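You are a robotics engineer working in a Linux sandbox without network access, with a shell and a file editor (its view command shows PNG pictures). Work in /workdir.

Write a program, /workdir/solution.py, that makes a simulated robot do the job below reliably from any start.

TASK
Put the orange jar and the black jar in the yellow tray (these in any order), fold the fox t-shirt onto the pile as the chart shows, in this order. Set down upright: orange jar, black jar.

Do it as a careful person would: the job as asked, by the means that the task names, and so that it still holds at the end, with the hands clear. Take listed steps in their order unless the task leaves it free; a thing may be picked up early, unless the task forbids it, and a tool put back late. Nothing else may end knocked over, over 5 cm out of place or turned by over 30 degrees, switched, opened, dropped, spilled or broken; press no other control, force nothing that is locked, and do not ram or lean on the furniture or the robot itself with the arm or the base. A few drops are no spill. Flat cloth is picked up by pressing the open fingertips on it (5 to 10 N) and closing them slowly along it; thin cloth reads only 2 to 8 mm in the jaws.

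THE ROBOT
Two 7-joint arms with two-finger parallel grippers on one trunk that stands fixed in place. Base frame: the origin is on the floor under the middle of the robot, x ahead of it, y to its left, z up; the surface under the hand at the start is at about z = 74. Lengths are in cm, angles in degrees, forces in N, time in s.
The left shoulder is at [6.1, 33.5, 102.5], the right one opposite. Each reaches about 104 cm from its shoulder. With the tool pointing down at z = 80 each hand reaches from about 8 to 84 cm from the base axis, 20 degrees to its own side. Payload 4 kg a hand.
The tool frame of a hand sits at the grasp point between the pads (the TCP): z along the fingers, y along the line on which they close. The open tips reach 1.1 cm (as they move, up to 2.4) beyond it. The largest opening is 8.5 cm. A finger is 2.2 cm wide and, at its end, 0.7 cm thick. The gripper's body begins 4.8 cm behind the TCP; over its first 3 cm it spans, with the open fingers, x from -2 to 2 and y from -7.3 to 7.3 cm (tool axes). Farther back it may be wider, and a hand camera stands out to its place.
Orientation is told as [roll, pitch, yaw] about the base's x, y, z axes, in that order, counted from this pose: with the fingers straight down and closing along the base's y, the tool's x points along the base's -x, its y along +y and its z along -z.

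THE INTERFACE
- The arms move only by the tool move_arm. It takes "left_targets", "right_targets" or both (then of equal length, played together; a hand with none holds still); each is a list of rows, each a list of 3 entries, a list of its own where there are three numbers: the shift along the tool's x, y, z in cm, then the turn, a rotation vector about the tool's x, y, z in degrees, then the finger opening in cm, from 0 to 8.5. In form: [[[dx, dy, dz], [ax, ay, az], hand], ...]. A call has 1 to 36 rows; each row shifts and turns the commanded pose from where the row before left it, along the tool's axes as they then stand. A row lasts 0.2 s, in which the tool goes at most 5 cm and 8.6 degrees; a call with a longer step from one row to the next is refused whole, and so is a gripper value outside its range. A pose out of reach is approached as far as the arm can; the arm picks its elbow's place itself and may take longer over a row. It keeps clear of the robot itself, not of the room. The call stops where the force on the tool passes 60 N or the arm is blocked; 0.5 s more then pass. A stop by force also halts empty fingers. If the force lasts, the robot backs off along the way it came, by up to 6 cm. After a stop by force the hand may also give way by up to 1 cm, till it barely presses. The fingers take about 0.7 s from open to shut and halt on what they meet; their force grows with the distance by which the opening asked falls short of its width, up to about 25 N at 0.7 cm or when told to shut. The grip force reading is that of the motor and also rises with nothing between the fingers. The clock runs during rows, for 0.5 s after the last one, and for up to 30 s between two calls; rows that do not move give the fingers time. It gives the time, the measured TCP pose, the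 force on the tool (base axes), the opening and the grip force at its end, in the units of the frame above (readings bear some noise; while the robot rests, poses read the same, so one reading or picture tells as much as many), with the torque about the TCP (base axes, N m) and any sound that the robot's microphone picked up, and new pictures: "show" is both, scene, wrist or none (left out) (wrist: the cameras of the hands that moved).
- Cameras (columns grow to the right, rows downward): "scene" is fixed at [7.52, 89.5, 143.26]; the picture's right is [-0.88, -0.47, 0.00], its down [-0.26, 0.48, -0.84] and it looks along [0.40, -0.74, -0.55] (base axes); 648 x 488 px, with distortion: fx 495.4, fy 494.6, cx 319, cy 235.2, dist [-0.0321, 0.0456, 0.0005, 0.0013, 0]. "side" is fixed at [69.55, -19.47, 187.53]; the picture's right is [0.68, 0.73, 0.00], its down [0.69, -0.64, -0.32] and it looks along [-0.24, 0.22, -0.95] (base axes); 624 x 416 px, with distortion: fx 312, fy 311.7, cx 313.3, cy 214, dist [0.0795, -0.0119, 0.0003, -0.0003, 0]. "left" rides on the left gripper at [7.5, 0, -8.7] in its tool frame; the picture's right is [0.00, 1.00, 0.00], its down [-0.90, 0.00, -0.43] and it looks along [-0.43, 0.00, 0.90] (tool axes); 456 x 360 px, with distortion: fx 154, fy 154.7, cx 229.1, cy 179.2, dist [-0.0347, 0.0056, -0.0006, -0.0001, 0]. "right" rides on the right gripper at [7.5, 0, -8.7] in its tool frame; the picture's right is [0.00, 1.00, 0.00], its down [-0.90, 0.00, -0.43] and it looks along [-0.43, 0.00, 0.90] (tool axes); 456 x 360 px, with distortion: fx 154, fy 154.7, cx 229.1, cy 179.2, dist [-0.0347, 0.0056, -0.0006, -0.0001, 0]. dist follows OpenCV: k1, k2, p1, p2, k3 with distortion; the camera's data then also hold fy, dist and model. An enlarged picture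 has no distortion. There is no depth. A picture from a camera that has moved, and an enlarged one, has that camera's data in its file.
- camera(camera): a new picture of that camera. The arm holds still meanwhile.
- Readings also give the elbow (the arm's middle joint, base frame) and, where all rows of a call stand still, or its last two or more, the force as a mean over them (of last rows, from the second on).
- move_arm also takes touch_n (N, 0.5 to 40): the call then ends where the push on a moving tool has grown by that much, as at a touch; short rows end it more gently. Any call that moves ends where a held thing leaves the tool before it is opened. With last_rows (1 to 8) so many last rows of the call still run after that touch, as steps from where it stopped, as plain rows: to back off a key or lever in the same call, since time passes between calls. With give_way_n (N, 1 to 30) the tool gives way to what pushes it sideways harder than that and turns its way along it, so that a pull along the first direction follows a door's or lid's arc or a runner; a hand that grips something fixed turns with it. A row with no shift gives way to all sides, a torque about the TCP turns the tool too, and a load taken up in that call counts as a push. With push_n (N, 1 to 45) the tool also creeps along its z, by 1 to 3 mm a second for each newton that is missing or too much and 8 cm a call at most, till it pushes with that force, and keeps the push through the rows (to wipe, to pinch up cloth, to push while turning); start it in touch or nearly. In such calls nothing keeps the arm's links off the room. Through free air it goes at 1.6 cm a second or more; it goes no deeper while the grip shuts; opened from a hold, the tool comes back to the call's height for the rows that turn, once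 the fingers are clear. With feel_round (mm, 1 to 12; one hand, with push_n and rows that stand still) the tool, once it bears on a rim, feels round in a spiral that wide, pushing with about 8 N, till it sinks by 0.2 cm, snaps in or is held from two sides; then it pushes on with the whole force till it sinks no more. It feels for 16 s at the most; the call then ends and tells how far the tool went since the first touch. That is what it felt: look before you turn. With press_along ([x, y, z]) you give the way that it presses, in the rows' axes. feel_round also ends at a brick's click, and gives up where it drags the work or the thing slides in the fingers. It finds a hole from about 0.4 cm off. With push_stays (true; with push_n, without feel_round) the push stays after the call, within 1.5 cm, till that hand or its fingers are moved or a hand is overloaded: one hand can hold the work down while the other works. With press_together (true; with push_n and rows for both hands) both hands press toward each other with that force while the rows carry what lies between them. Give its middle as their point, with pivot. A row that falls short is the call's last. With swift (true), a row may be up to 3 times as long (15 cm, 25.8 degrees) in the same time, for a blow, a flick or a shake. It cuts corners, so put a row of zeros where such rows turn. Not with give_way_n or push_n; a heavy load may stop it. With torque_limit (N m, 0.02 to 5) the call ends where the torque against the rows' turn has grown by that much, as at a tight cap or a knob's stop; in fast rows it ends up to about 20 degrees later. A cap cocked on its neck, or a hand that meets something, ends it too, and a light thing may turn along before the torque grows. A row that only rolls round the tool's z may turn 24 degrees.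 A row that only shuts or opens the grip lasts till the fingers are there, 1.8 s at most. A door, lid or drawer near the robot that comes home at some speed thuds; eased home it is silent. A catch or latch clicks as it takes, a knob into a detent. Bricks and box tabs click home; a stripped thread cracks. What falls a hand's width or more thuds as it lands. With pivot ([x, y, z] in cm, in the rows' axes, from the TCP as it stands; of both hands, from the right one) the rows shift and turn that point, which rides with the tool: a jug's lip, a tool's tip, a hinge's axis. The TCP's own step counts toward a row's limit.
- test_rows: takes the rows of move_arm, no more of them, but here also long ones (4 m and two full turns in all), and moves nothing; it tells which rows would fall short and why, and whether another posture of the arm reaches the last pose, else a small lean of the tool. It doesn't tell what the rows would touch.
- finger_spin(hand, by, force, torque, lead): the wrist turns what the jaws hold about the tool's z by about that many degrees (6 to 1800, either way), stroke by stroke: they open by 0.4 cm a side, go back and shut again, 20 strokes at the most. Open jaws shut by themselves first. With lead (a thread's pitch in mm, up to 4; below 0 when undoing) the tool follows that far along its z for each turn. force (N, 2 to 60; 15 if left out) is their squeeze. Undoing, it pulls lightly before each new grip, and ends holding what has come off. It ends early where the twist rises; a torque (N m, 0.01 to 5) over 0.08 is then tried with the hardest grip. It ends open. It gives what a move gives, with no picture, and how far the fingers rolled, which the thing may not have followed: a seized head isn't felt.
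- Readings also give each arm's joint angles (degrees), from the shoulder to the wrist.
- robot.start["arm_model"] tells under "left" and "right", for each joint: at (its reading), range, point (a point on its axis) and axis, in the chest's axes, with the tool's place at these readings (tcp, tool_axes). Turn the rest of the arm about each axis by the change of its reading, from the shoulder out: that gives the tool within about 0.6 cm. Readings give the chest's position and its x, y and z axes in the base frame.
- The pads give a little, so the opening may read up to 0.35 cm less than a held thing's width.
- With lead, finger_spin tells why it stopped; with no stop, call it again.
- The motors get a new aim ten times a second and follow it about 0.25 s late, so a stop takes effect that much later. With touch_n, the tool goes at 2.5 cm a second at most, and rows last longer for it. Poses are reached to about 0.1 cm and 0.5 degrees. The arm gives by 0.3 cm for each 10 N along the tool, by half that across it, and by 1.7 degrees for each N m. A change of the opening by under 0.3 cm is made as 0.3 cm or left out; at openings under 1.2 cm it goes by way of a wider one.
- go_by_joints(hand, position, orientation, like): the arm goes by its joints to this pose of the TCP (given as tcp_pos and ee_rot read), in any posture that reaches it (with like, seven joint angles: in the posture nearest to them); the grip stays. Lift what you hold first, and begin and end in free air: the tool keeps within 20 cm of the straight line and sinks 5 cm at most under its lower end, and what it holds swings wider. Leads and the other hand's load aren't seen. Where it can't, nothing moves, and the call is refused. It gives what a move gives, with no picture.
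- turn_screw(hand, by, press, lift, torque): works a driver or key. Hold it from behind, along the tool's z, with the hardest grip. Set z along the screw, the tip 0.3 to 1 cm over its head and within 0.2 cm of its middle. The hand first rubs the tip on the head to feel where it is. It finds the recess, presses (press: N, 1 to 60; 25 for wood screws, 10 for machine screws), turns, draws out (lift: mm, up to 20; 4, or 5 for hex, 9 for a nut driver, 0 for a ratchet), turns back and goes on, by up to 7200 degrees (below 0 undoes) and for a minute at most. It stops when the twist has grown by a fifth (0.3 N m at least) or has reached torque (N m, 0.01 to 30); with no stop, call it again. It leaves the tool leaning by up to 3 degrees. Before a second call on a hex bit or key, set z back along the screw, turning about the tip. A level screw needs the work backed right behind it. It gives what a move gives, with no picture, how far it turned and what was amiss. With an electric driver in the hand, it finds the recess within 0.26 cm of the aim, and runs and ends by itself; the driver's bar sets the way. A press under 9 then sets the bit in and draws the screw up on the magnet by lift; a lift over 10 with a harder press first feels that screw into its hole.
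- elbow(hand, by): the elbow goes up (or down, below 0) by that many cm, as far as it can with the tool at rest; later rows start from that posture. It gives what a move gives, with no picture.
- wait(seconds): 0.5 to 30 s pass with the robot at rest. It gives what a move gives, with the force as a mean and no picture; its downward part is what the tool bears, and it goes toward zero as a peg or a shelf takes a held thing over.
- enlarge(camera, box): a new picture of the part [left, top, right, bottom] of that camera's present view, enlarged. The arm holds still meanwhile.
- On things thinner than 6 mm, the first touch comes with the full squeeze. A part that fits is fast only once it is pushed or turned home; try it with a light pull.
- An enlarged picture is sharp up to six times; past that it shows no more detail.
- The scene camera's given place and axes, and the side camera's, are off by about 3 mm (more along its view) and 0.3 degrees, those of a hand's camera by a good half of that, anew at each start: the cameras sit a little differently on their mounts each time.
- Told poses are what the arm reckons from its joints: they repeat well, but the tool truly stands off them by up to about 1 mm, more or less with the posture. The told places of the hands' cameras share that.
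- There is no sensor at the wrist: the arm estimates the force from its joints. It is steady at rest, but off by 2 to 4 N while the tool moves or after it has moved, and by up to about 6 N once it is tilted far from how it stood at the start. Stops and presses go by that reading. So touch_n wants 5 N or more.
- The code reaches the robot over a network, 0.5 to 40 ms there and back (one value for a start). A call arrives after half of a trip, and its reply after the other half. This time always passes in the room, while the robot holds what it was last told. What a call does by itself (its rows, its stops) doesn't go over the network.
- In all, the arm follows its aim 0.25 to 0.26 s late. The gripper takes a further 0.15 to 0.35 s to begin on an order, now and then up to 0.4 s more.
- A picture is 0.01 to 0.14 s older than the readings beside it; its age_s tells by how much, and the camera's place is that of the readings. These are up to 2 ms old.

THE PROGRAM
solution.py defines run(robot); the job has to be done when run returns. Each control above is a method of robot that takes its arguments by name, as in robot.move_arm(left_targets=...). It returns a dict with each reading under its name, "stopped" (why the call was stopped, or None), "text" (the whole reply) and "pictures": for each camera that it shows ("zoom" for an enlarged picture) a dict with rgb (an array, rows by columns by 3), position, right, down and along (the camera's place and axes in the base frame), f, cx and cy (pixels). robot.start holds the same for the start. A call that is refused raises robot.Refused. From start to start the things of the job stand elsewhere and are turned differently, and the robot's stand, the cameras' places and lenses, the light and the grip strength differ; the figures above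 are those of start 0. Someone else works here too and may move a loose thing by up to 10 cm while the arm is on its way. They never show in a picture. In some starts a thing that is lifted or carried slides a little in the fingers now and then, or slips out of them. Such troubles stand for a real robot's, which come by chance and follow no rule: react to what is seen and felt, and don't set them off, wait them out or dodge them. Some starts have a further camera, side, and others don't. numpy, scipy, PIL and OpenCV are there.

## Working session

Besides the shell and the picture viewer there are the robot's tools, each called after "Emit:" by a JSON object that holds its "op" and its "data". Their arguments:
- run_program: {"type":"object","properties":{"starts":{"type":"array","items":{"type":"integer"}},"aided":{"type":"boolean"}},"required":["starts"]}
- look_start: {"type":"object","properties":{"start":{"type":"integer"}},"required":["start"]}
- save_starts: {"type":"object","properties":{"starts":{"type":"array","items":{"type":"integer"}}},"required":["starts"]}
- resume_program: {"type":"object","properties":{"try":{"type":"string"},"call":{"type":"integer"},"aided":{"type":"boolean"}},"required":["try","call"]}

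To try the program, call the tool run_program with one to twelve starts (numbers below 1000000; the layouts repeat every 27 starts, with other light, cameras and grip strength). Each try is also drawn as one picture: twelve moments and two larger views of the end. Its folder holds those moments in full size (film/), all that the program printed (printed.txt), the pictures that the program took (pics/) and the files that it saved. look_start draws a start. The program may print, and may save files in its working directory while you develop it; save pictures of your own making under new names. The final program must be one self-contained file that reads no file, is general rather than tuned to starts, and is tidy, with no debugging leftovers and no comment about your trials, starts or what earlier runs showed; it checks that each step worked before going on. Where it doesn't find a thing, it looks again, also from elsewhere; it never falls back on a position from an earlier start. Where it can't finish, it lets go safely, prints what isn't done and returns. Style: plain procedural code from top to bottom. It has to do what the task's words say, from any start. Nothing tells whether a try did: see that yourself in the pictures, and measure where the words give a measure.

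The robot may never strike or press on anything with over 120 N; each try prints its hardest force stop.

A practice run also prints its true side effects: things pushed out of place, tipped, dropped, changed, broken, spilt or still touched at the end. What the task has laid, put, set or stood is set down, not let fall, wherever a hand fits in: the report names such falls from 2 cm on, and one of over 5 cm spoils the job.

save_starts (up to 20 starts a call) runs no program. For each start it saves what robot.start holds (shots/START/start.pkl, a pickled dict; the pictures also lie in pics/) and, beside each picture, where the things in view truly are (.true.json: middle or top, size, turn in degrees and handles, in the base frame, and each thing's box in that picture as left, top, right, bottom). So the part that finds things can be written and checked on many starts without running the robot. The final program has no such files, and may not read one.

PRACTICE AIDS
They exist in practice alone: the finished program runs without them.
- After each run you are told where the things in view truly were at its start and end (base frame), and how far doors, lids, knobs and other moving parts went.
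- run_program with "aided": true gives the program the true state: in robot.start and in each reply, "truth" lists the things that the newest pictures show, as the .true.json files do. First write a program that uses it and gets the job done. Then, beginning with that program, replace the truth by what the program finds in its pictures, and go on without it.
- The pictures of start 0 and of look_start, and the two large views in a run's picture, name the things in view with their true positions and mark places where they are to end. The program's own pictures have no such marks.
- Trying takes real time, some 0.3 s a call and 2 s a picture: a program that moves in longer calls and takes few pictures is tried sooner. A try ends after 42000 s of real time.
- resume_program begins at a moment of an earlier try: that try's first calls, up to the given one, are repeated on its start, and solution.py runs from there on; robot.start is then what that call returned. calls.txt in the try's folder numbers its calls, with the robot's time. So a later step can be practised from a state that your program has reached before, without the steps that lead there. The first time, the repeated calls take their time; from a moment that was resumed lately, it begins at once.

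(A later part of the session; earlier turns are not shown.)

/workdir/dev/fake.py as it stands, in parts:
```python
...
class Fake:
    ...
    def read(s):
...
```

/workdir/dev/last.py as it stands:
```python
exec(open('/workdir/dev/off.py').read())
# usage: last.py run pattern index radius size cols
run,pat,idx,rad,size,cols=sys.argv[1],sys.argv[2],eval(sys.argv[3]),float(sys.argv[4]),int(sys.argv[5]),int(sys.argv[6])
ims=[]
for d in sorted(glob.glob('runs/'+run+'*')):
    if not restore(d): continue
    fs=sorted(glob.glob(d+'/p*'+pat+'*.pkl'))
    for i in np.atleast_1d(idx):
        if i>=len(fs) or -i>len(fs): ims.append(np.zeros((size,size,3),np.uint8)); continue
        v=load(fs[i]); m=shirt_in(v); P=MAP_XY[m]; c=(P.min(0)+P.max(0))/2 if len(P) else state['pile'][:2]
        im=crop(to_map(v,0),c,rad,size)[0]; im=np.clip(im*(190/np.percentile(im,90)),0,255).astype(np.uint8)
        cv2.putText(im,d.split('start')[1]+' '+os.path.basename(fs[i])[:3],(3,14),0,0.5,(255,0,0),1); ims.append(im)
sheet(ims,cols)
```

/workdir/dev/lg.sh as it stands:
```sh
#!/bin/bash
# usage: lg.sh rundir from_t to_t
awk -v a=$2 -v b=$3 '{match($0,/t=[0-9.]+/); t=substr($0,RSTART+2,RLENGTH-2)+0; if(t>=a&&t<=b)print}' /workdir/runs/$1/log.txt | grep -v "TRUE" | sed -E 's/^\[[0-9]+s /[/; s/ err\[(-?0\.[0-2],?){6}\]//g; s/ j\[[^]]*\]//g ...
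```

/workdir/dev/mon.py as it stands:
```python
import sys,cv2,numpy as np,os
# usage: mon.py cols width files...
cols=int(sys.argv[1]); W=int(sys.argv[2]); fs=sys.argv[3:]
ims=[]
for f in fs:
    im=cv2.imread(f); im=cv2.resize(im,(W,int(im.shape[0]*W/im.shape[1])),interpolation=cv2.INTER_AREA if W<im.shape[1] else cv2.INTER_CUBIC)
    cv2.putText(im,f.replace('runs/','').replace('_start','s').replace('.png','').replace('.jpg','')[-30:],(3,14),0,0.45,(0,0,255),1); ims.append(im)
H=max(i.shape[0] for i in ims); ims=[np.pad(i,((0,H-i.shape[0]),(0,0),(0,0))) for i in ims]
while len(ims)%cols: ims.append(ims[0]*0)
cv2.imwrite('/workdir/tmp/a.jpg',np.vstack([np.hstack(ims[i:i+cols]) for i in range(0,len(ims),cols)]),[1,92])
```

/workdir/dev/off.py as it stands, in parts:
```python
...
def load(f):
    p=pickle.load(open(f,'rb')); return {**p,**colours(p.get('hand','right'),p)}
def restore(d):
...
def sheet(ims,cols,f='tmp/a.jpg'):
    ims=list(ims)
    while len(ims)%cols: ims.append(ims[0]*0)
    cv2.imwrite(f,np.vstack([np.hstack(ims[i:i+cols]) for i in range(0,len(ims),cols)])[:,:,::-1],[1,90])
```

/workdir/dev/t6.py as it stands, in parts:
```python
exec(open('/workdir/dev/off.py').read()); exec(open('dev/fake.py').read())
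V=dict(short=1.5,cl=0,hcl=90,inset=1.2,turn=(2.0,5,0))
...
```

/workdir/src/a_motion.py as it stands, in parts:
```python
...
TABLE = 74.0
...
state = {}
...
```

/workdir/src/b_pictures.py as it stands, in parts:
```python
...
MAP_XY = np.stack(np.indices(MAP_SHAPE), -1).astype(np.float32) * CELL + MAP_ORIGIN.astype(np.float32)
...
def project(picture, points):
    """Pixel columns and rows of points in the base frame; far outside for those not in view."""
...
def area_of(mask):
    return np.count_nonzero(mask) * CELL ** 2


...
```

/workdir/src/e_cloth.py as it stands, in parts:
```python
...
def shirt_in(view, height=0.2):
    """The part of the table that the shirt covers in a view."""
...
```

Emit:
{"op": "run_program", "data": {"starts": [648,677,706,735,765,795,824,854,883,911,942,952], "aided": true}}

```text
start 648: the program ran to its end; ended at 210 s after 122 calls; force stops 0; side effects: none; picture: runs/013_start648/film.png
truly, at the start (base frame, cm): orange jar middle [36.1, 47.5, 76.6], turned -116.0 degrees; jar tray top [55.8, 47.4, 74.4], turned -103.0 degrees; black jar middle [40.8, 39.0, 76.6], turned -88.0 degrees; fox t-shirt middle [71.7, -37.6, 77.6], its own corners (two of the hem, then the upper outer ends) [[64.4, -34.6, 74.2], [71.5, -36.3, 74.2], [72.7, -47.9, 74.1], [69.7, -27.8, 74.1]], the middle of its top edge [78.9, -41.8, 74.5], 19% lying open; yellow tray middle [55.8, 47.4, 75.2], turned -103.0 degrees
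truly, at the end (base frame, cm): orange jar middle [55.0, 43.9, 77.0], turned -65.0 degrees; jar tray top [55.8, 47.4, 74.4], turned -103.0 degrees; black jar middle [57.0, 51.2, 77.0], turned 180.0 degrees; fox t-shirt middle [41.9, -47.2, 79.8], its own corners (two of the hem, then the upper outer ends) [[51.1, -44.7, 77.3], [45.7, -54.2, 78.3], [50.2, -56.1, 75.6], [53.4, -41.1, 75.3]], the middle of its top edge [45.2, -46.9, 78.7], 27% lying open; folded shirt middle [39.0, -46.4, 77.1], turned -100.0 degrees; folded shirt middle [40.0, -46.7, 75.0], turned -102.0 degrees; yellow tray middle [55.8, 47.4, 75.2], turned -103.0 degrees; folding chart middle [82.6, -3.2, 87.3], turned -83.0 degrees

start 677: the program ran to its end; ended at 242 s after 134 calls; force stops 0; side effects: none; picture: runs/013_start677/film.png
truly, at the start (base frame, cm): orange jar middle [34.7, 37.3, 76.6], turned -104.0 degrees; jar tray top [53.1, 33.2, 74.4], turned -66.0 degrees; black jar middle [37.5, 25.4, 76.6], turned -68.0 degrees; fox t-shirt middle [71.6, -51.2, 77.6], its own corners (two of the hem, then the upper outer ends) [[63.8, -50.1, 74.2], [71.1, -50.0, 74.2], [75.0, -61.0, 74.1], [67.3, -42.2, 74.1]], the middle of its top edge [79.6, -53.5, 74.5], 19% lying open; folded shirt middle [43.5, -34.3, 77.1], turned -91.0 degrees; folded shirt middle [44.5, -34.1, 75.0], turned -94.0 degrees; yellow tray middle [53.1, 33.2, 75.2], turned -66.0 degrees; folding chart middle [88.5, -6.8, 87.3], turned -98.0 degrees
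truly, at the end (base frame, cm): orange jar middle [51.6, 35.9, 77.0], turned 166.0 degrees; jar tray top [53.1, 33.2, 74.4], turned -66.0 degrees; black jar middle [54.5, 29.6, 77.0], turned 65.0 degrees; fox t-shirt middle [41.6, -35.9, 80.3], its own corners (two of the hem, then the upper outer ends) [[48.2, -27.5, 79.3], [47.5, -40.6, 78.7], [44.8, -41.2, 81.5], [54.1, -33.5, 76.2]], the middle of its top edge [44.1, -31.0, 78.3], 21% lying open; yellow tray middle [53.1, 33.2, 75.2], turned -66.0 degrees; folded shirt middle [41.4, -35.4, 77.1], turned -88.0 degrees; folded shirt middle [42.6, -34.9, 75.0], turned -91.0 degrees

start 706: the program ran to its end; ended at 240 s after 130 calls; force stops 0; side effects: none; picture: runs/013_start706/film.png
truly, at the start (base frame, cm): orange jar middle [35.5, 18.4, 76.6], turned -84.0 degrees; jar tray top [57.6, 5.1, 74.4], turned -110.0 degrees; black jar middle [39.9, 10.0, 76.6], turned -59.0 degrees; fox t-shirt middle [70.7, -67.5, 77.6], its own corners (two of the hem, then the upper outer ends) [[62.8, -67.3, 74.2], [70.0, -66.4, 74.2], [75.3, -76.8, 74.1], [65.4, -59.1, 74.1]], the middle of its top edge [78.9, -68.9, 74.5], 19% lying open; yellow tray middle [57.6, 5.1, 75.2], turned -110.0 degrees; folded shirt middle [40.0, -69.8, 77.1], turned -96.0 degrees; folded shirt middle [41.0, -70.1, 75.0], turned -99.0 degrees
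truly, at the end (base frame, cm): orange jar middle [58.7, 8.5, 77.0], turned -168.0 degrees; jar tray top [57.6, 5.1, 74.4], turned -110.0 degrees; black jar middle [56.2, 1.4, 77.0], turned 45.0 degrees; fox t-shirt middle [40.0, -70.5, 79.8], its own corners (two of the hem, then the upper outer ends) [[47.2, -63.0, 78.3], [47.3, -79.4, 78.3], [53.4, -78.3, 76.9], [39.3, -63.7, 80.2]], the middle of its top edge [45.1, -72.6, 78.3], 25% lying open; yellow tray middle [57.6, 5.1, 75.2], turned -110.0 degrees; folded shirt middle [40.0, -69.8, 77.1], turned -96.0 degrees; folded shirt middle [41.0, -70.1, 75.0], turned -99.0 degrees

start 735: the program ran to its end; ended at 205 s after 122 calls; force stops 0; side effects: none; picture: runs/013_start735/film.png
truly, at the start (base frame, cm): orange jar middle [38.2, 62.0, 76.6], turned -103.0 degrees; jar tray top [58.1, 49.7, 74.4], turned -119.0 degrees; black jar middle [42.5, 51.2, 76.6], turned -103.0 degrees; fox t-shirt middle [73.4, -16.1, 77.6], its own corners (two of the hem, then the upper outer ends) [[66.0, -13.2, 74.2], [73.2, -14.8, 74.2], [74.5, -26.4, 74.1], [71.3, -6.4, 74.1]], the middle of its top edge [80.6, -20.3, 74.5], 19% lying open; folded shirt middle [42.2, -24.4, 77.1], turned -86.0 degrees; yellow tray middle [58.1, 49.7, 75.2], turned -119.0 degrees; folded shirt middle [43.4, -23.7, 75.0], turned -89.0 degrees
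truly, at the end (base frame, cm): orange jar middle [59.8, 52.8, 77.0], turned 95.0 degrees; jar tray top [58.1, 49.7, 74.4], turned -119.0 degrees; black jar middle [56.4, 46.2, 77.0], turned -77.0 degrees; fox t-shirt middle [42.4, -23.0, 79.4], its own corners (two of the hem, then the upper outer ends) [[53.1, -16.8, 76.9], [52.9, -30.4, 79.2], [40.8, -27.9, 78.9], [50.8, -11.8, 74.7]], the middle of its top edge [48.7, -24.2, 79.8], 28% lying open; folded shirt middle [42.2, -24.4, 77.1], turned -86.0 degrees; folded shirt middle [43.4, -23.7, 75.0], turned -89.0 degrees; yellow tray middle [58.1, 49.7, 75.2], turned -119.0 degrees

start 765: the program ran to its end; ended at 243 s after 131 calls; force stops 0; side effects: none; picture: runs/013_start765/film.png
truly, at the start (base frame, cm): orange jar middle [36.5, 15.8, 76.6], turned -111.0 degrees; jar tray top [53.9, 15.8, 74.4], turned -78.0 degrees; black jar middle [39.5, 5.6, 76.6], turned -91.0 degrees; fox t-shirt middle [66.0, -67.3, 77.6], its own corners (two of the hem, then the upper outer ends) [[58.1, -67.0, 74.2], [65.3, -66.2, 74.2], [70.5, -76.7, 74.1], [60.8, -58.8, 74.1]], the middle of its top edge [74.2, -68.8, 74.5], 19% lying open; yellow tray middle [53.9, 15.8, 75.2], turned -78.0 degrees; folded shirt middle [43.0, -72.1, 77.1], turned -84.0 degrees; folded shirt middle [44.1, -71.2, 75.0], turned -87.0 degrees; folding chart middle [88.8, -31.5, 87.3], turned -93.0 degrees
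truly, at the end (base frame, cm): orange jar middle [53.2, 19.4, 77.0], turned -160.0 degrees; jar tray top [53.9, 15.8, 74.4], turned -78.0 degrees; black jar middle [54.9, 12.1, 77.0], turned 50.0 degrees; fox t-shirt middle [42.7, -72.7, 80.3], its own corners (two of the hem, then the upper outer ends) [[50.3, -64.8, 79.1], [48.4, -80.7, 78.2], [56.1, -72.7, 78.2], [45.8, -64.8, 81.9]], the middle of its top edge [46.4, -70.6, 78.7], 24% lying open; yellow tray middle [53.9, 15.8, 75.2], turned -78.0 degrees; folded shirt middle [43.0, -72.1, 77.1], turned -84.0 degrees; folded shirt middle [44.1, -71.2, 75.0], turned -87.0 degrees

start 795: the program ran to its end; ended at 234 s after 124 calls; force stops 0; side effects: none; picture: runs/013_start795/film.png
truly, at the start (base frame, cm): orange jar middle [38.1, 40.3, 76.6], turned -88.0 degrees; jar tray top [60.2, 37.9, 74.4], turned -86.0 degrees; black jar middle [44.8, 31.7, 76.6], turned -106.0 degrees; fox t-shirt middle [79.7, -36.5, 77.6], its own corners (two of the hem, then the upper outer ends) [[72.1, -38.5, 74.2], [78.7, -35.6, 74.2], [86.7, -44.2, 74.1], [72.2, -29.9, 74.1]], the middle of its top edge [88.0, -35.6, 74.5], 19% lying open; yellow tray middle [60.2, 37.9, 75.2], turned -86.0 degrees; folded shirt middle [45.8, -31.6, 77.1], turned -114.0 degrees; folded shirt middle [46.7, -31.2, 75.0], turned -117.0 degrees
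truly, at the end (base frame, cm): orange jar middle [60.2, 41.5, 77.0], turned 174.0 degrees; jar tray top [60.2, 37.9, 74.4], turned -86.0 degrees; black jar middle [60.4, 34.0, 77.0], turned -9.0 degrees; fox t-shirt middle [46.8, -31.7, 80.0], its own corners (two of the hem, then the upper outer ends) [[50.3, -24.8, 78.4], [47.3, -37.2, 78.3], [58.9, -40.8, 76.4], [51.8, -27.1, 79.0]], the middle of its top edge [55.9, -36.5, 78.3], 24% lying open; folded shirt middle [45.8, -31.6, 77.1], turned -114.0 degrees; folded shirt middle [46.7, -31.2, 75.0], turned -117.0 degrees; yellow tray middle [60.2, 37.9, 75.2], turned -86.0 degrees

start 824: the program ran to its end; ended at 179 s after 104 calls; force stops 0; side effects: none; picture: runs/013_start824/film.png
truly, at the start (base frame, cm): orange jar middle [40.4, 58.6, 76.6], turned -80.0 degrees; jar tray top [56.9, 51.0, 74.4], turned -86.0 degrees; black jar middle [46.0, 52.2, 76.6], turned -102.0 degrees; fox t-shirt middle [70.7, -23.5, 77.6], its own corners (two of the hem, then the upper outer ends) [[62.8, -23.3, 74.2], [70.0, -22.4, 74.2], [75.3, -32.8, 74.1], [65.3, -15.1, 74.1]], the middle of its top edge [78.9, -24.9, 74.5], 19% lying open; folded shirt middle [44.5, -17.4, 77.1], turned -75.0 degrees; folded shirt middle [45.5, -16.2, 75.0], turned -78.0 degrees; yellow tray middle [56.9, 51.0, 75.2], turned -86.0 degrees
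truly, at the end (base frame, cm): orange jar middle [56.6, 54.9, 77.0], turned 157.0 degrees; jar tray top [56.9, 51.0, 74.4], turned -86.0 degrees; black jar middle [57.1, 47.6, 77.0], turned -3.0 degrees; fox t-shirt middle [59.7, 23.7, 75.2], its own corners (two of the hem, then the upper outer ends) [[65.0, 42.1, 74.8], [73.2, 36.6, 74.2], [61.8, 13.9, 74.9], [37.5, 20.3, 74.4]], the middle of its top edge [49.0, 18.6, 74.6], 51% lying open; folding chart middle [96.4, 21.8, 87.3], turned -85.0 degrees; yellow tray middle [56.9, 51.0, 75.2], turned -86.0 degrees

start 854: the program ran to its end; ended at 162 s after 92 calls; force stops 0; side effects: none; picture: runs/013_start854/film.png
truly, at the start (base frame, cm): orange jar middle [40.8, 40.2, 76.6], turned -78.0 degrees; jar tray top [60.6, 42.4, 74.4], turned -116.0 degrees; black jar middle [46.2, 30.2, 76.6], turned -75.0 degrees; fox t-shirt middle [77.4, -45.2, 77.6], its own corners (two of the hem, then the upper outer ends) [[69.9, -47.6, 74.2], [76.4, -44.3, 74.2], [84.8, -52.5, 74.1], [69.6, -38.9, 74.1]], the middle of its top edge [85.6, -43.8, 74.5], 20% lying open; folded shirt middle [48.2, -37.7, 77.1], turned -79.0 degrees; folded shirt middle [49.2, -36.5, 75.0], turned -82.0 degrees; yellow tray middle [60.6, 42.4, 75.2], turned -116.0 degrees
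truly, at the end (base frame, cm): orange jar middle [59.1, 38.9, 77.0], turned -24.0 degrees; jar tray top [60.6, 42.4, 74.4], turned -116.0 degrees; black jar middle [62.7, 46.4, 77.0], turned 174.0 degrees; fox t-shirt middle [52.5, 0.3, 74.7], its own corners (two of the hem, then the upper outer ends) [[74.9, 9.5, 76.0], [74.1, -12.5, 74.2], [43.7, -11.2, 74.1], [42.1, 10.0, 75.5]], the middle of its top edge [32.8, 2.1, 74.2], 71% lying open; folding chart middle [93.8, 1.8, 87.3], turned -100.0 degrees; folded shirt middle [48.2, -37.7, 77.1], turned -79.0 degrees; folded shirt middle [49.2, -36.5, 75.0], turned -82.0 degrees

start 883: the program ran to its end; ended at 228 s after 127 calls; force stops 0; side effects: none; picture: runs/013_start883/film.png
truly, at the start (base frame, cm): orange jar middle [38.3, 38.7, 76.6], turned -108.0 degrees; jar tray top [57.6, 32.7, 74.4], turned -108.0 degrees; black jar middle [45.0, 26.0, 76.6], turned -61.0 degrees; fox t-shirt middle [80.7, -45.3, 77.6], its own corners (two of the hem, then the upper outer ends) [[73.2, -47.8, 74.2], [79.7, -44.5, 74.2], [88.2, -52.5, 74.1], [72.8, -39.2, 74.1]], the middle of its top edge [88.9, -43.8, 74.5], 19% lying open; yellow tray middle [57.6, 32.7, 75.2], turned -108.0 degrees; folded shirt middle [42.8, -50.0, 77.1], turned -92.0 degrees; folded shirt middle [43.8, -49.9, 75.0], turned -94.0 degrees
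truly, at the end (base frame, cm): orange jar middle [56.2, 29.7, 77.0], turned -46.0 degrees; jar tray top [57.6, 32.7, 74.4], turned -108.0 degrees; black jar middle [59.1, 36.8, 77.0], turned -158.0 degrees; fox t-shirt middle [44.0, -48.7, 79.8], its own corners (two of the hem, then the upper outer ends) [[50.3, -38.2, 74.5], [47.6, -56.5, 79.0], [56.6, -56.7, 79.5], [49.0, -37.3, 80.0]], the middle of its top edge [51.0, -49.5, 79.1], 26% lying open; yellow tray middle [57.6, 32.7, 75.2], turned -108.0 degrees; folded shirt middle [42.8, -50.0, 77.1], turned -92.0 degrees; folded shirt middle [43.8, -49.9, 75.0], turned -94.0 degrees

start 911: the program ran to its end; ended at 223 s after 125 calls; force stops 0; side effects: none; picture: runs/013_start911/film.png
truly, at the start (base frame, cm): orange jar middle [33.5, 28.6, 76.6], turned -107.0 degrees; jar tray top [57.0, 19.5, 74.4], turned -114.0 degrees; black jar middle [40.0, 20.4, 76.6], turned -104.0 degrees; fox t-shirt middle [71.2, -56.5, 77.6], its own corners (two of the hem, then the upper outer ends) [[63.6, -54.5, 74.2], [70.8, -55.3, 74.2], [73.6, -66.6, 74.1], [67.9, -47.1, 74.1]], the middle of its top edge [78.9, -59.7, 74.5], 20% lying open; yellow tray middle [57.0, 19.5, 75.2], turned -114.0 degrees; folded shirt middle [41.3, -60.6, 77.1], turned -105.0 degrees; folded shirt middle [42.3, -60.5, 75.0], turned -108.0 degrees
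truly, at the end (base frame, cm): orange jar middle [55.5, 16.0, 77.0], turned -31.0 degrees; jar tray top [57.0, 19.5, 74.4], turned -114.0 degrees; black jar middle [58.4, 22.8, 77.0], turned 163.0 degrees; fox t-shirt middle [41.2, -61.5, 80.0], its own corners (two of the hem, then the upper outer ends) [[50.3, -53.9, 78.7], [46.1, -67.1, 80.0], [48.4, -74.5, 74.7], [45.1, -51.9, 81.4]], the middle of its top edge [46.8, -64.2, 78.3], 27% lying open; yellow tray middle [57.0, 19.5, 75.2], turned -114.0 degrees; folded shirt middle [41.3, -60.6, 77.1], turned -105.0 degrees; folded shirt middle [42.3, -60.5, 75.0], turned -108.0 degrees

start 942: the program ran to its end; ended at 320 s after 176 calls; force stops 0; side effects: none; picture: runs/013_start942/film.png
truly, at the start (base frame, cm): orange jar middle [29.0, 33.0, 76.6], turned -98.0 degrees; jar tray top [51.7, 18.7, 74.4], turned -99.0 degrees; black jar middle [32.1, 25.2, 76.6], turned -82.0 degrees; fox t-shirt middle [64.8, -49.0, 77.6], its own corners (two of the hem, then the upper outer ends) [[56.9, -49.4, 74.2], [64.0, -47.9, 74.2], [70.0, -57.9, 74.1], [58.8, -41.0, 74.1]], the middle of its top edge [73.1, -49.7, 74.5], 20% lying open; folded shirt middle [37.0, -41.7, 77.1], turned -65.0 degrees; folded shirt middle [37.7, -41.1, 75.0], turned -67.0 degrees; yellow tray middle [51.7, 18.7, 75.2], turned -99.0 degrees
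truly, at the end (base frame, cm): orange jar middle [52.0, 22.2, 77.0], turned 150.0 degrees; jar tray top [51.6, 19.2, 74.4], turned -98.0 degrees; black jar middle [51.1, 14.6, 77.0], turned 126.0 degrees; fox t-shirt middle [39.7, -39.8, 79.9], its own corners (two of the hem, then the upper outer ends) [[41.0, -33.5, 78.3], [47.5, -37.2, 78.1], [50.3, -40.5, 75.4], [44.0, -29.5, 75.7]], the middle of its top edge [41.1, -35.4, 78.5], 24% lying open; yellow tray middle [51.6, 19.2, 75.2], turned -98.0 degrees; folded shirt middle [37.0, -41.7, 77.1], turned -65.0 degrees; folded shirt middle [37.7, -41.1, 75.0], turned -67.0 degrees; folding chart middle [79.7, -9.3, 87.3], turned -98.0 degrees

start 952: the program ran to its end; ended at 215 s after 117 calls; force stops 0; side effects: none; picture: runs/013_start952/film.png
truly, at the start (base frame, cm): orange jar middle [33.9, 47.4, 76.6], turned -97.0 degrees; jar tray top [58.1, 43.6, 74.4], turned -67.0 degrees; black jar middle [38.3, 37.1, 76.6], turned -104.0 degrees; fox t-shirt middle [68.8, -32.5, 77.6], its own corners (two of the hem, then the upper outer ends) [[61.4, -29.7, 74.2], [68.5, -31.2, 74.2], [70.0, -42.8, 74.1], [66.6, -22.8, 74.1]], the middle of its top edge [76.1, -36.6, 74.5], 20% lying open; folding chart middle [79.2, -1.6, 87.3], turned -101.0 degrees; yellow tray middle [58.1, 43.6, 75.2], turned -67.0 degrees
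truly, at the end (base frame, cm): orange jar middle [56.8, 47.1, 77.0], turned 169.0 degrees; jar tray top [58.1, 43.6, 74.4], turned -67.0 degrees; black jar middle [59.2, 40.5, 77.0], turned 14.0 degrees; fox t-shirt middle [37.5, 16.6, 75.6], its own corners (two of the hem, then the upper outer ends) [[33.4, 24.9, 78.0], [26.5, 13.9, 77.2], [37.5, 11.1, 75.2], [38.9, 23.8, 75.8]], the middle of its top edge [27.1, 19.0, 74.2], 27% lying open; yellow tray middle [58.1, 43.6, 75.2], turned -67.0 degrees
```

```bash
cd /workdir && ls runs/013_start648/*.jpg && python3 dev/last.py 013 look_down -1 20 400 4
```

```text
runs/013_start648/p01_survey_front.jpg
runs/013_start648/p02_survey_front.jpg
runs/013_start648/p03_look_down.jpg
runs/013_start648/p04_survey_back.jpg
runs/013_start648/p05_survey_back.jpg
runs/013_start648/p06_look_down.jpg
runs/013_start648/p07_pick_jar.jpg
runs/013_start648/p08_place_jar.jpg
runs/013_start648/p09_look_down.jpg
runs/013_start648/p10_pick_jar.jpg
runs/013_start648/p11_place_jar.jpg
runs/013_start648/p12_look_down.jpg
runs/013_start648/p13_look_down.jpg
runs/013_start648/p14_look_down.jpg
runs/013_start648/p15_hang_scene.jpg
runs/013_start648/p16_look_down.jpg
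runs/013_start648/p17_hang_scene.jpg
runs/013_start648/p18_look_down.jpg
runs/013_start648/p19_fold_scene.jpg
runs/013_start648/p20_look_down.jpg
runs/013_start648/p21_fold_scene.jpg
runs/013_start648/p22_look_down.jpg
runs/013_start648/p23_fold_scene.jpg
runs/013_start648/p24_look_down.jpg
runs/013_start648/p25_turn_scene.jpg
runs/013_start648/p26_laid_scene.jpg
runs/013_start648/p27_look_down.jpg
```

View /workdir/tmp/a.jpg

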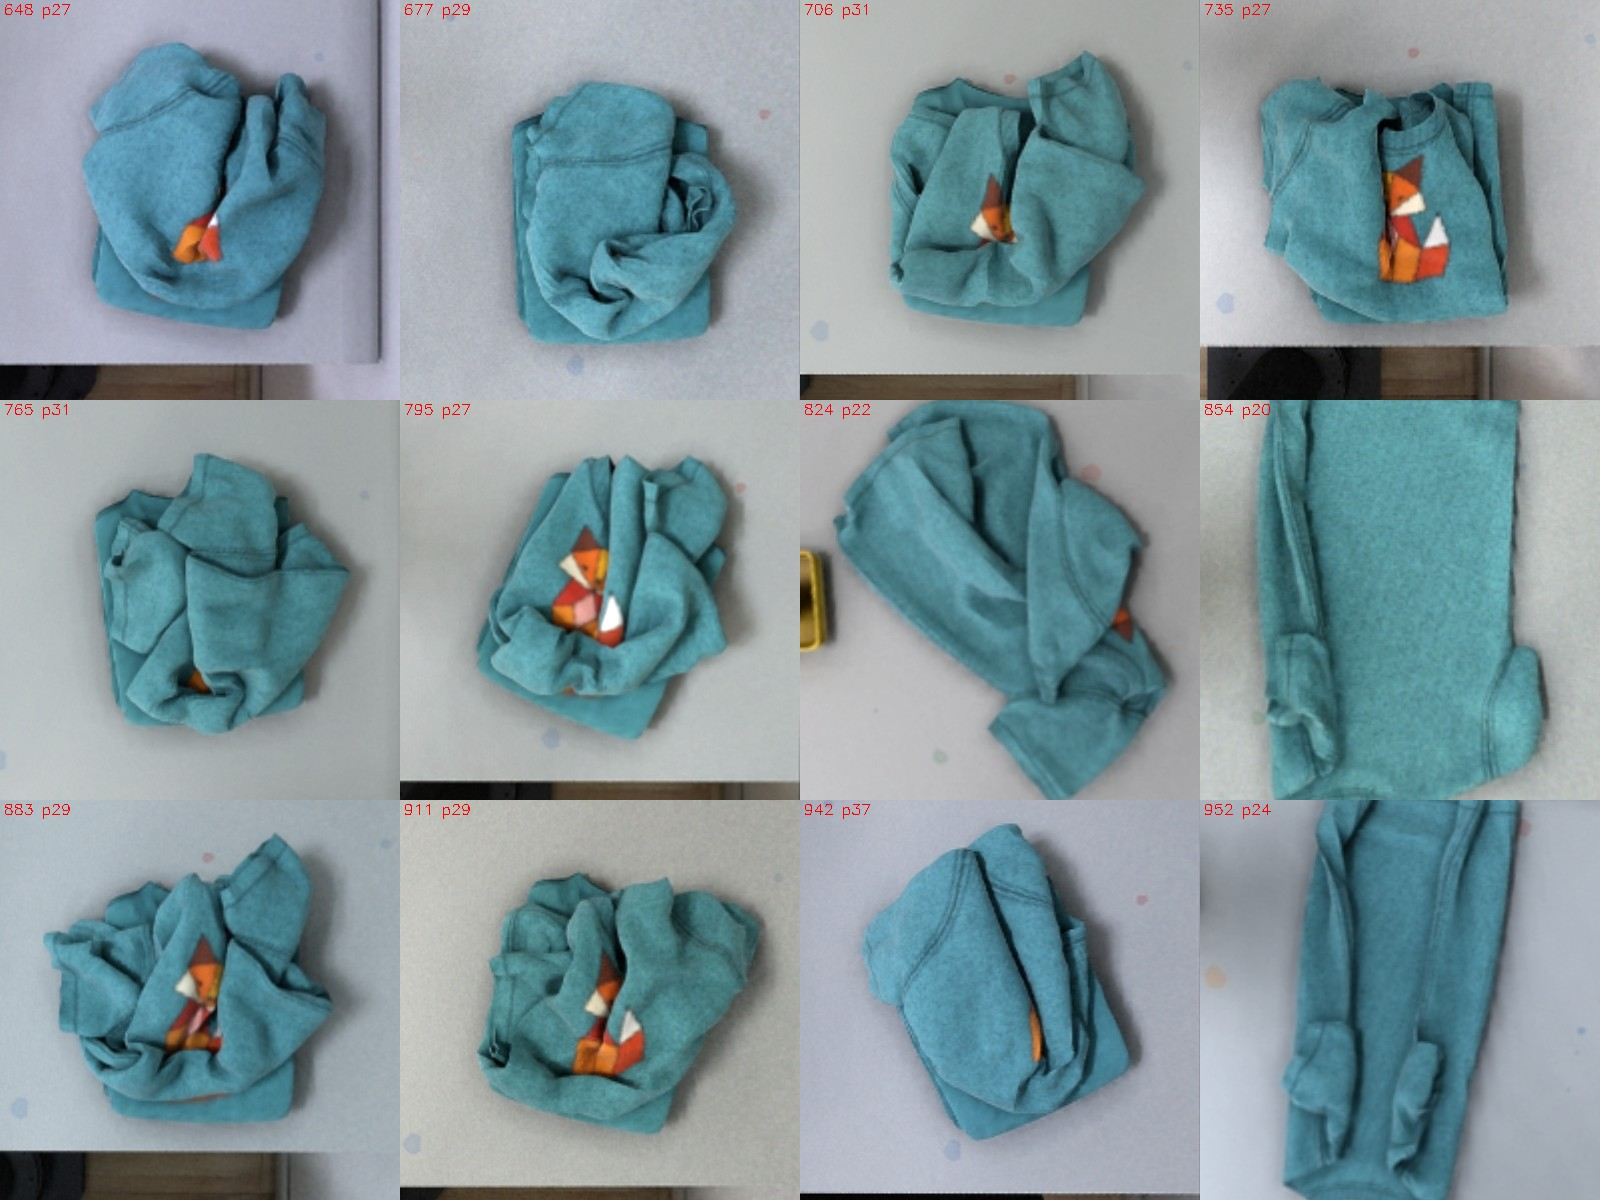

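```bash
cd /workdir && cat > dev/stage.py <<'E'
exec(open('/workdir/dev/off.py').read())
# usage: stage.py runglob marker idxs radius size cols : the look_down pictures after the n-th marker picture
run,mark,idx,rad,size,cols=sys.argv[1].split(','),sys.argv[2],eval(sys.argv[3]),float(sys.argv[4]),int(sys.argv[5]),int(sys.argv[6])
narrow=float(sys.argv[7]) if len(sys.argv)>7 else 1
ims=[]
for d in sum([sorted(glob.glob('runs/'+r+'*')) for r in run],[]):
    if not restore(d): continue
    al=sorted(glob.glob(d+'/p[0-9]*.pkl')); ms=[i for i,f in enumerate(al) if mark in f]
    fs=[f for f in al[(ms[0] if ms else 0):] if 'look_down' in f]
    for i in np.atleast_1d(idx):
        w=int(size*narrow)
        if i>=len(fs) or -i>len(fs): ims.append(np.zeros((size,w,3),np.uint8)); continue
        v=load(fs[i]); m=shirt_in(v); P=MAP_XY[m]; c=(P.min(0)+P.max(0))/2 if area_of(m)>200 else state['pile'][:2]
        g=(size/2-np.indices((size,size)))*2*rad/size
        px=project(v,np.dstack([g[0]+c[0],g[1]+c[1],g[0]*0+TABLE+(0 if area_of(m)>200 else 4.2)])).astype(np.float32)
        im=cv2.remap(v['rgb'],px,None,cv2.INTER_CUBIC); im=np.clip(im*(200/np.percentile(im,90)),0,255).astype(np.uint8)[:,(size-w)//2:(size-w)//2+w].copy()
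        cv2.putText(im,d[5:8]+' '+d.split('start')[1]+' '+os.path.basename(fs[i])[:3],(3,14),0,0.45,(255,0,0),1); ims.append(im)
sheet(ims,cols)
E
python3 dev/stage.py 013 hang "[1,2,3,4]" 27 250 8 0.8
```

```text
(no output)
```

View /workdir/tmp/a.jpg

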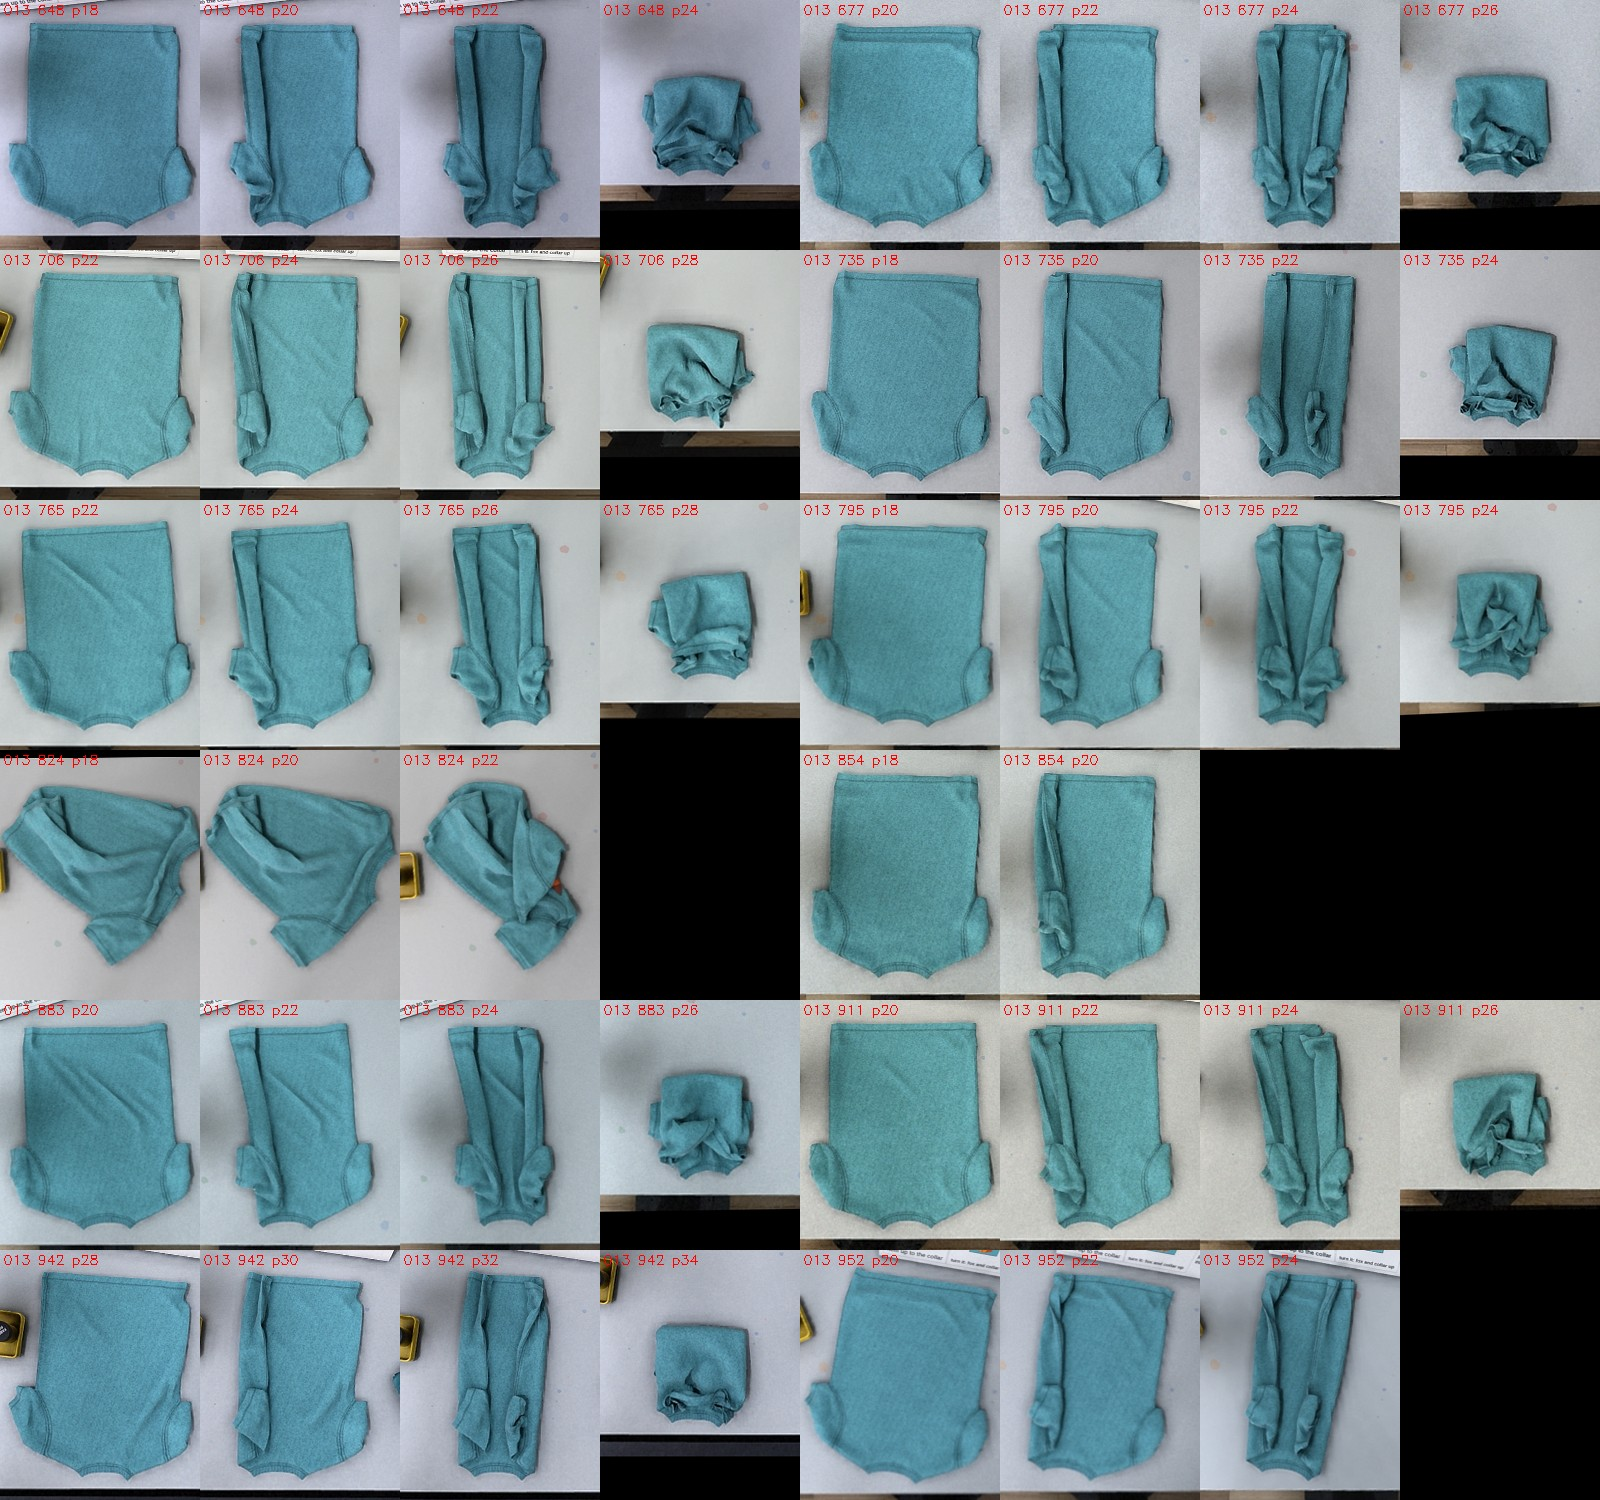

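```bash
cd /workdir
bash dev/lg.sh 013_start735 150 210 250 | grep -v "pic\|elbow" | grep -E "pair|FIT|,7[5-9]\.[0-9]?,|,7[5-9],|,8[0-2]\.[0-9]," ; grep -h "blocked\|force\|left the" runs/013*/log.txt | cut -c1-60,250-420 | head -20; python3 dev/mon.py 4 400 runs/013_start735/p{19,21,23,25}*.jpg runs/013_start795/p{15,17,23,25}*.jpg
```

```text
[t=151.9]   mv r [72.3,0.3,76.3,-2.6,8,-0.4,3] err[0.1,0,0.3,-0.2,0,0.1] F[0.4,-0.6,2.9] w2.99 | l [40.7,-1.6,76.4,-2.6,14,-0.6,3] err[0.1,-0.1,0.3,0.1,0.1,0] F[-1,1.1,6.2] w3.07 n 4 
[t=154.2]   mv r [72.3,0.3,76.4,-2.6,8,-0.4,0] err[0.1,0,0.4,0,0.1,0.1] F[0.6,-0.6,3.5] w0.36 | l [40.7,-1.6,76.4,-2.6,14,-0.6,0] err[0.1,0,0.4,0.2,0.4,0] F[-0.6,2.2,8.1] w0.47 n 1 
[t=157.5]   mv r [72.2,7.6,77.4,-2.6,13.1,2.8,0] err[0,-0.1,0.1,-0.3,0.1,0.1] F[-1.1,-2,1.2] w0.36 | l [41.8,12.4,77.4,-2.6,14,-0.6,0] F[0.1,-1.7,2] w0.47 n 10 
[t=163] FIT [53.78, 14.79, -3.98] [0.3199999928474426, -0.1599999964237213, 0.5199999809265137, 0.36000001430511475, -0.10000000149011612, 0.5799999833106995, -0.05000000074505806]
[t=163]   pair 3.7 3.36 left [74.46, 20.97, 76.36, 26.02, -1.8, -0.88, 3] right [73.91, 5.87, 76.53, 11.02, 15.71, 3.06, 3]
[t=167.8]   mv l [74.5,21,76.3,26,-1.8,-0.9,3] err[0,0.1,0.4,0.1,0,-0.3] F[0,0.3,6.7] w2.99 | r [73.9,5.9,76.5,11,15.7,3.1,3] err[0.1,0,0.4,0,0.3,0.3] F[-1.2,-1.7,4.5] w2.99 n 4 
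[t=170.7]   mv l [74.5,21,76.4,26,-1.8,-0.9,0] err[0,0.1,0.4,0.2,0,-0.2] F[1.1,-0.1,4] w0.47 | r [73.9,5.9,76.5,11,15.7,3.1,0] err[0.1,0.1,0.5,0.1,0.4,0.5] F[-0.2,0.2,4.2] w0.44 n 1 
[t=175.7]   mv l [37.4,22.7,77.2,26,-1.8,-0.9,0] err[0,0,0.4,0.3,0.3,-0.4] F[5.6,0.3,8.9] w0.47 | r [35.9,9.2,77.4,11,15.7,3.1,0] err[0.1,0.1,0.4,-0.1,0.2,0.3] F[1.9,-1.5,5.3] w0.44 n 22 
[t=188.2]   mv r [50.3,13.3,76,86,0,0,5] err[0.2,0.1,0.7,-0.2,0.1,0.2] F[-1.2,-2.1,9.8] w5.15 n 4 
[t=190]   mv r [50.3,13.3,76.3,86,0,0,0] err[0.1,0.3,0.7,0,0.3,0.3] F[-1,-1.5,9.2] w0.73 n 1 
[t=200.1]   mv r [34.2,-25.2,81.8,94.4,0,0,0] err[0,0,0,0,0.6,-0.1] F[2.2,-0.6,1.7] w0.47 n 31 
[86s t=37.7]   mv l [56.9,50.9,77.6,-103.0,0.0,0.0,0.0] err[
[140s t=63.7]   mv l [55.0,43.8,77.6,77.0,0.0,0.0,0.0] err[-
[1075s t=122.5]   mv l [22.5,9.9,124.0,0.3,0.0,0.0,0.0] err[6] n 9 stopped in row 8 (left hand): the force on the tool changed by as much as was asked; the c
[124s t=62.0]   mv l [49.9,39.4,82.3,-66.0,0.0,0.0,0.0] err[
[187s t=86.0]   mv l [51.5,36.3,77.6,-66.0,0.0,0.0,0.0] err[
[668s t=124.3]   mv l [69.9,28.4,113.0,-36.4,12.0,-1.0,0.0] ,98,-127] n 11 stopped in row 5 (left hand): the force on the tool changed by as much as was asked; the c
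[1229s t=151.0]   mv l [23.7,21.0,124.0,-2.7,0.0,0.0,0.0] er109,-55] n 9 stopped in row 7 (right hand): the force on the tool changed by as much as was asked; the 
[118s t=58.1]   mv l [56.4,1.8,77.6,69.6,0.0,0.0,0.0] err[0.
[164s t=78.8]   mv l [58.7,8.3,77.6,-110.6,0.0,0.0,0.0] err[
[1097s t=143.6]   mv l [21.7,-6.8,124.0,-27.7,0.7,-1.9,0.0] ,12] n 9 stopped in row 7 (left hand): the force on the tool changed by as much as was asked; the c
[66s t=30.9]   mv l [56.4,46.2,77.6,60.8,0.0,0.0,0.0] err[-0
[118s t=53.6]   mv l [59.6,52.7,77.6,-119.2,0.0,0.0,0.0] err
[590s t=93.5]   mv l [75.5,38.3,113.0,66.9,20.0,1.4,0.0] err17,84,-138] n 11 stopped in row 11 (right hand): the force on the tool changed by as much as was asked; the
[1060s t=118.1]   mv l [29.2,31.6,124.0,-5.9,0.0,0.0,0.0] er,-64] n 10 stopped in row 8 (left hand): the force on the tool changed by as much as was asked; the c
[182s t=87.0]   mv l [54.8,12.4,77.6,101.6,0.0,0.0,0.0] err[
[1162s t=148.8]   mv l [23.1,0.7,124.0,4.5,0.0,0.0,0.0] err[,-6] n 10 stopped in row 9 (right hand): the force on the tool changed by as much as was asked; the 
[742s t=112.2]   mv l [75.0,33.4,113.0,53.5,20.0,-0.0,0.0] e87,-103] n 11 stopped in row 11 (right hand): the force on the tool changed by as much as was asked; the
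[1455s t=139.5]   mv l [28.9,25.8,124.0,-76.9,0.0,0.0,0.0] e10,-53] n 10 stopped in row 10 (left hand): the force on the tool changed by as much as was asked; the 
[71s t=32.2]   mv l [57.1,47.6,77.6,94.4,0.0,0.0,0.0] err[-0
[128s t=55.5]   mv l [56.6,54.7,77.6,-85.9,0.0,0.0,0.0] err[
```

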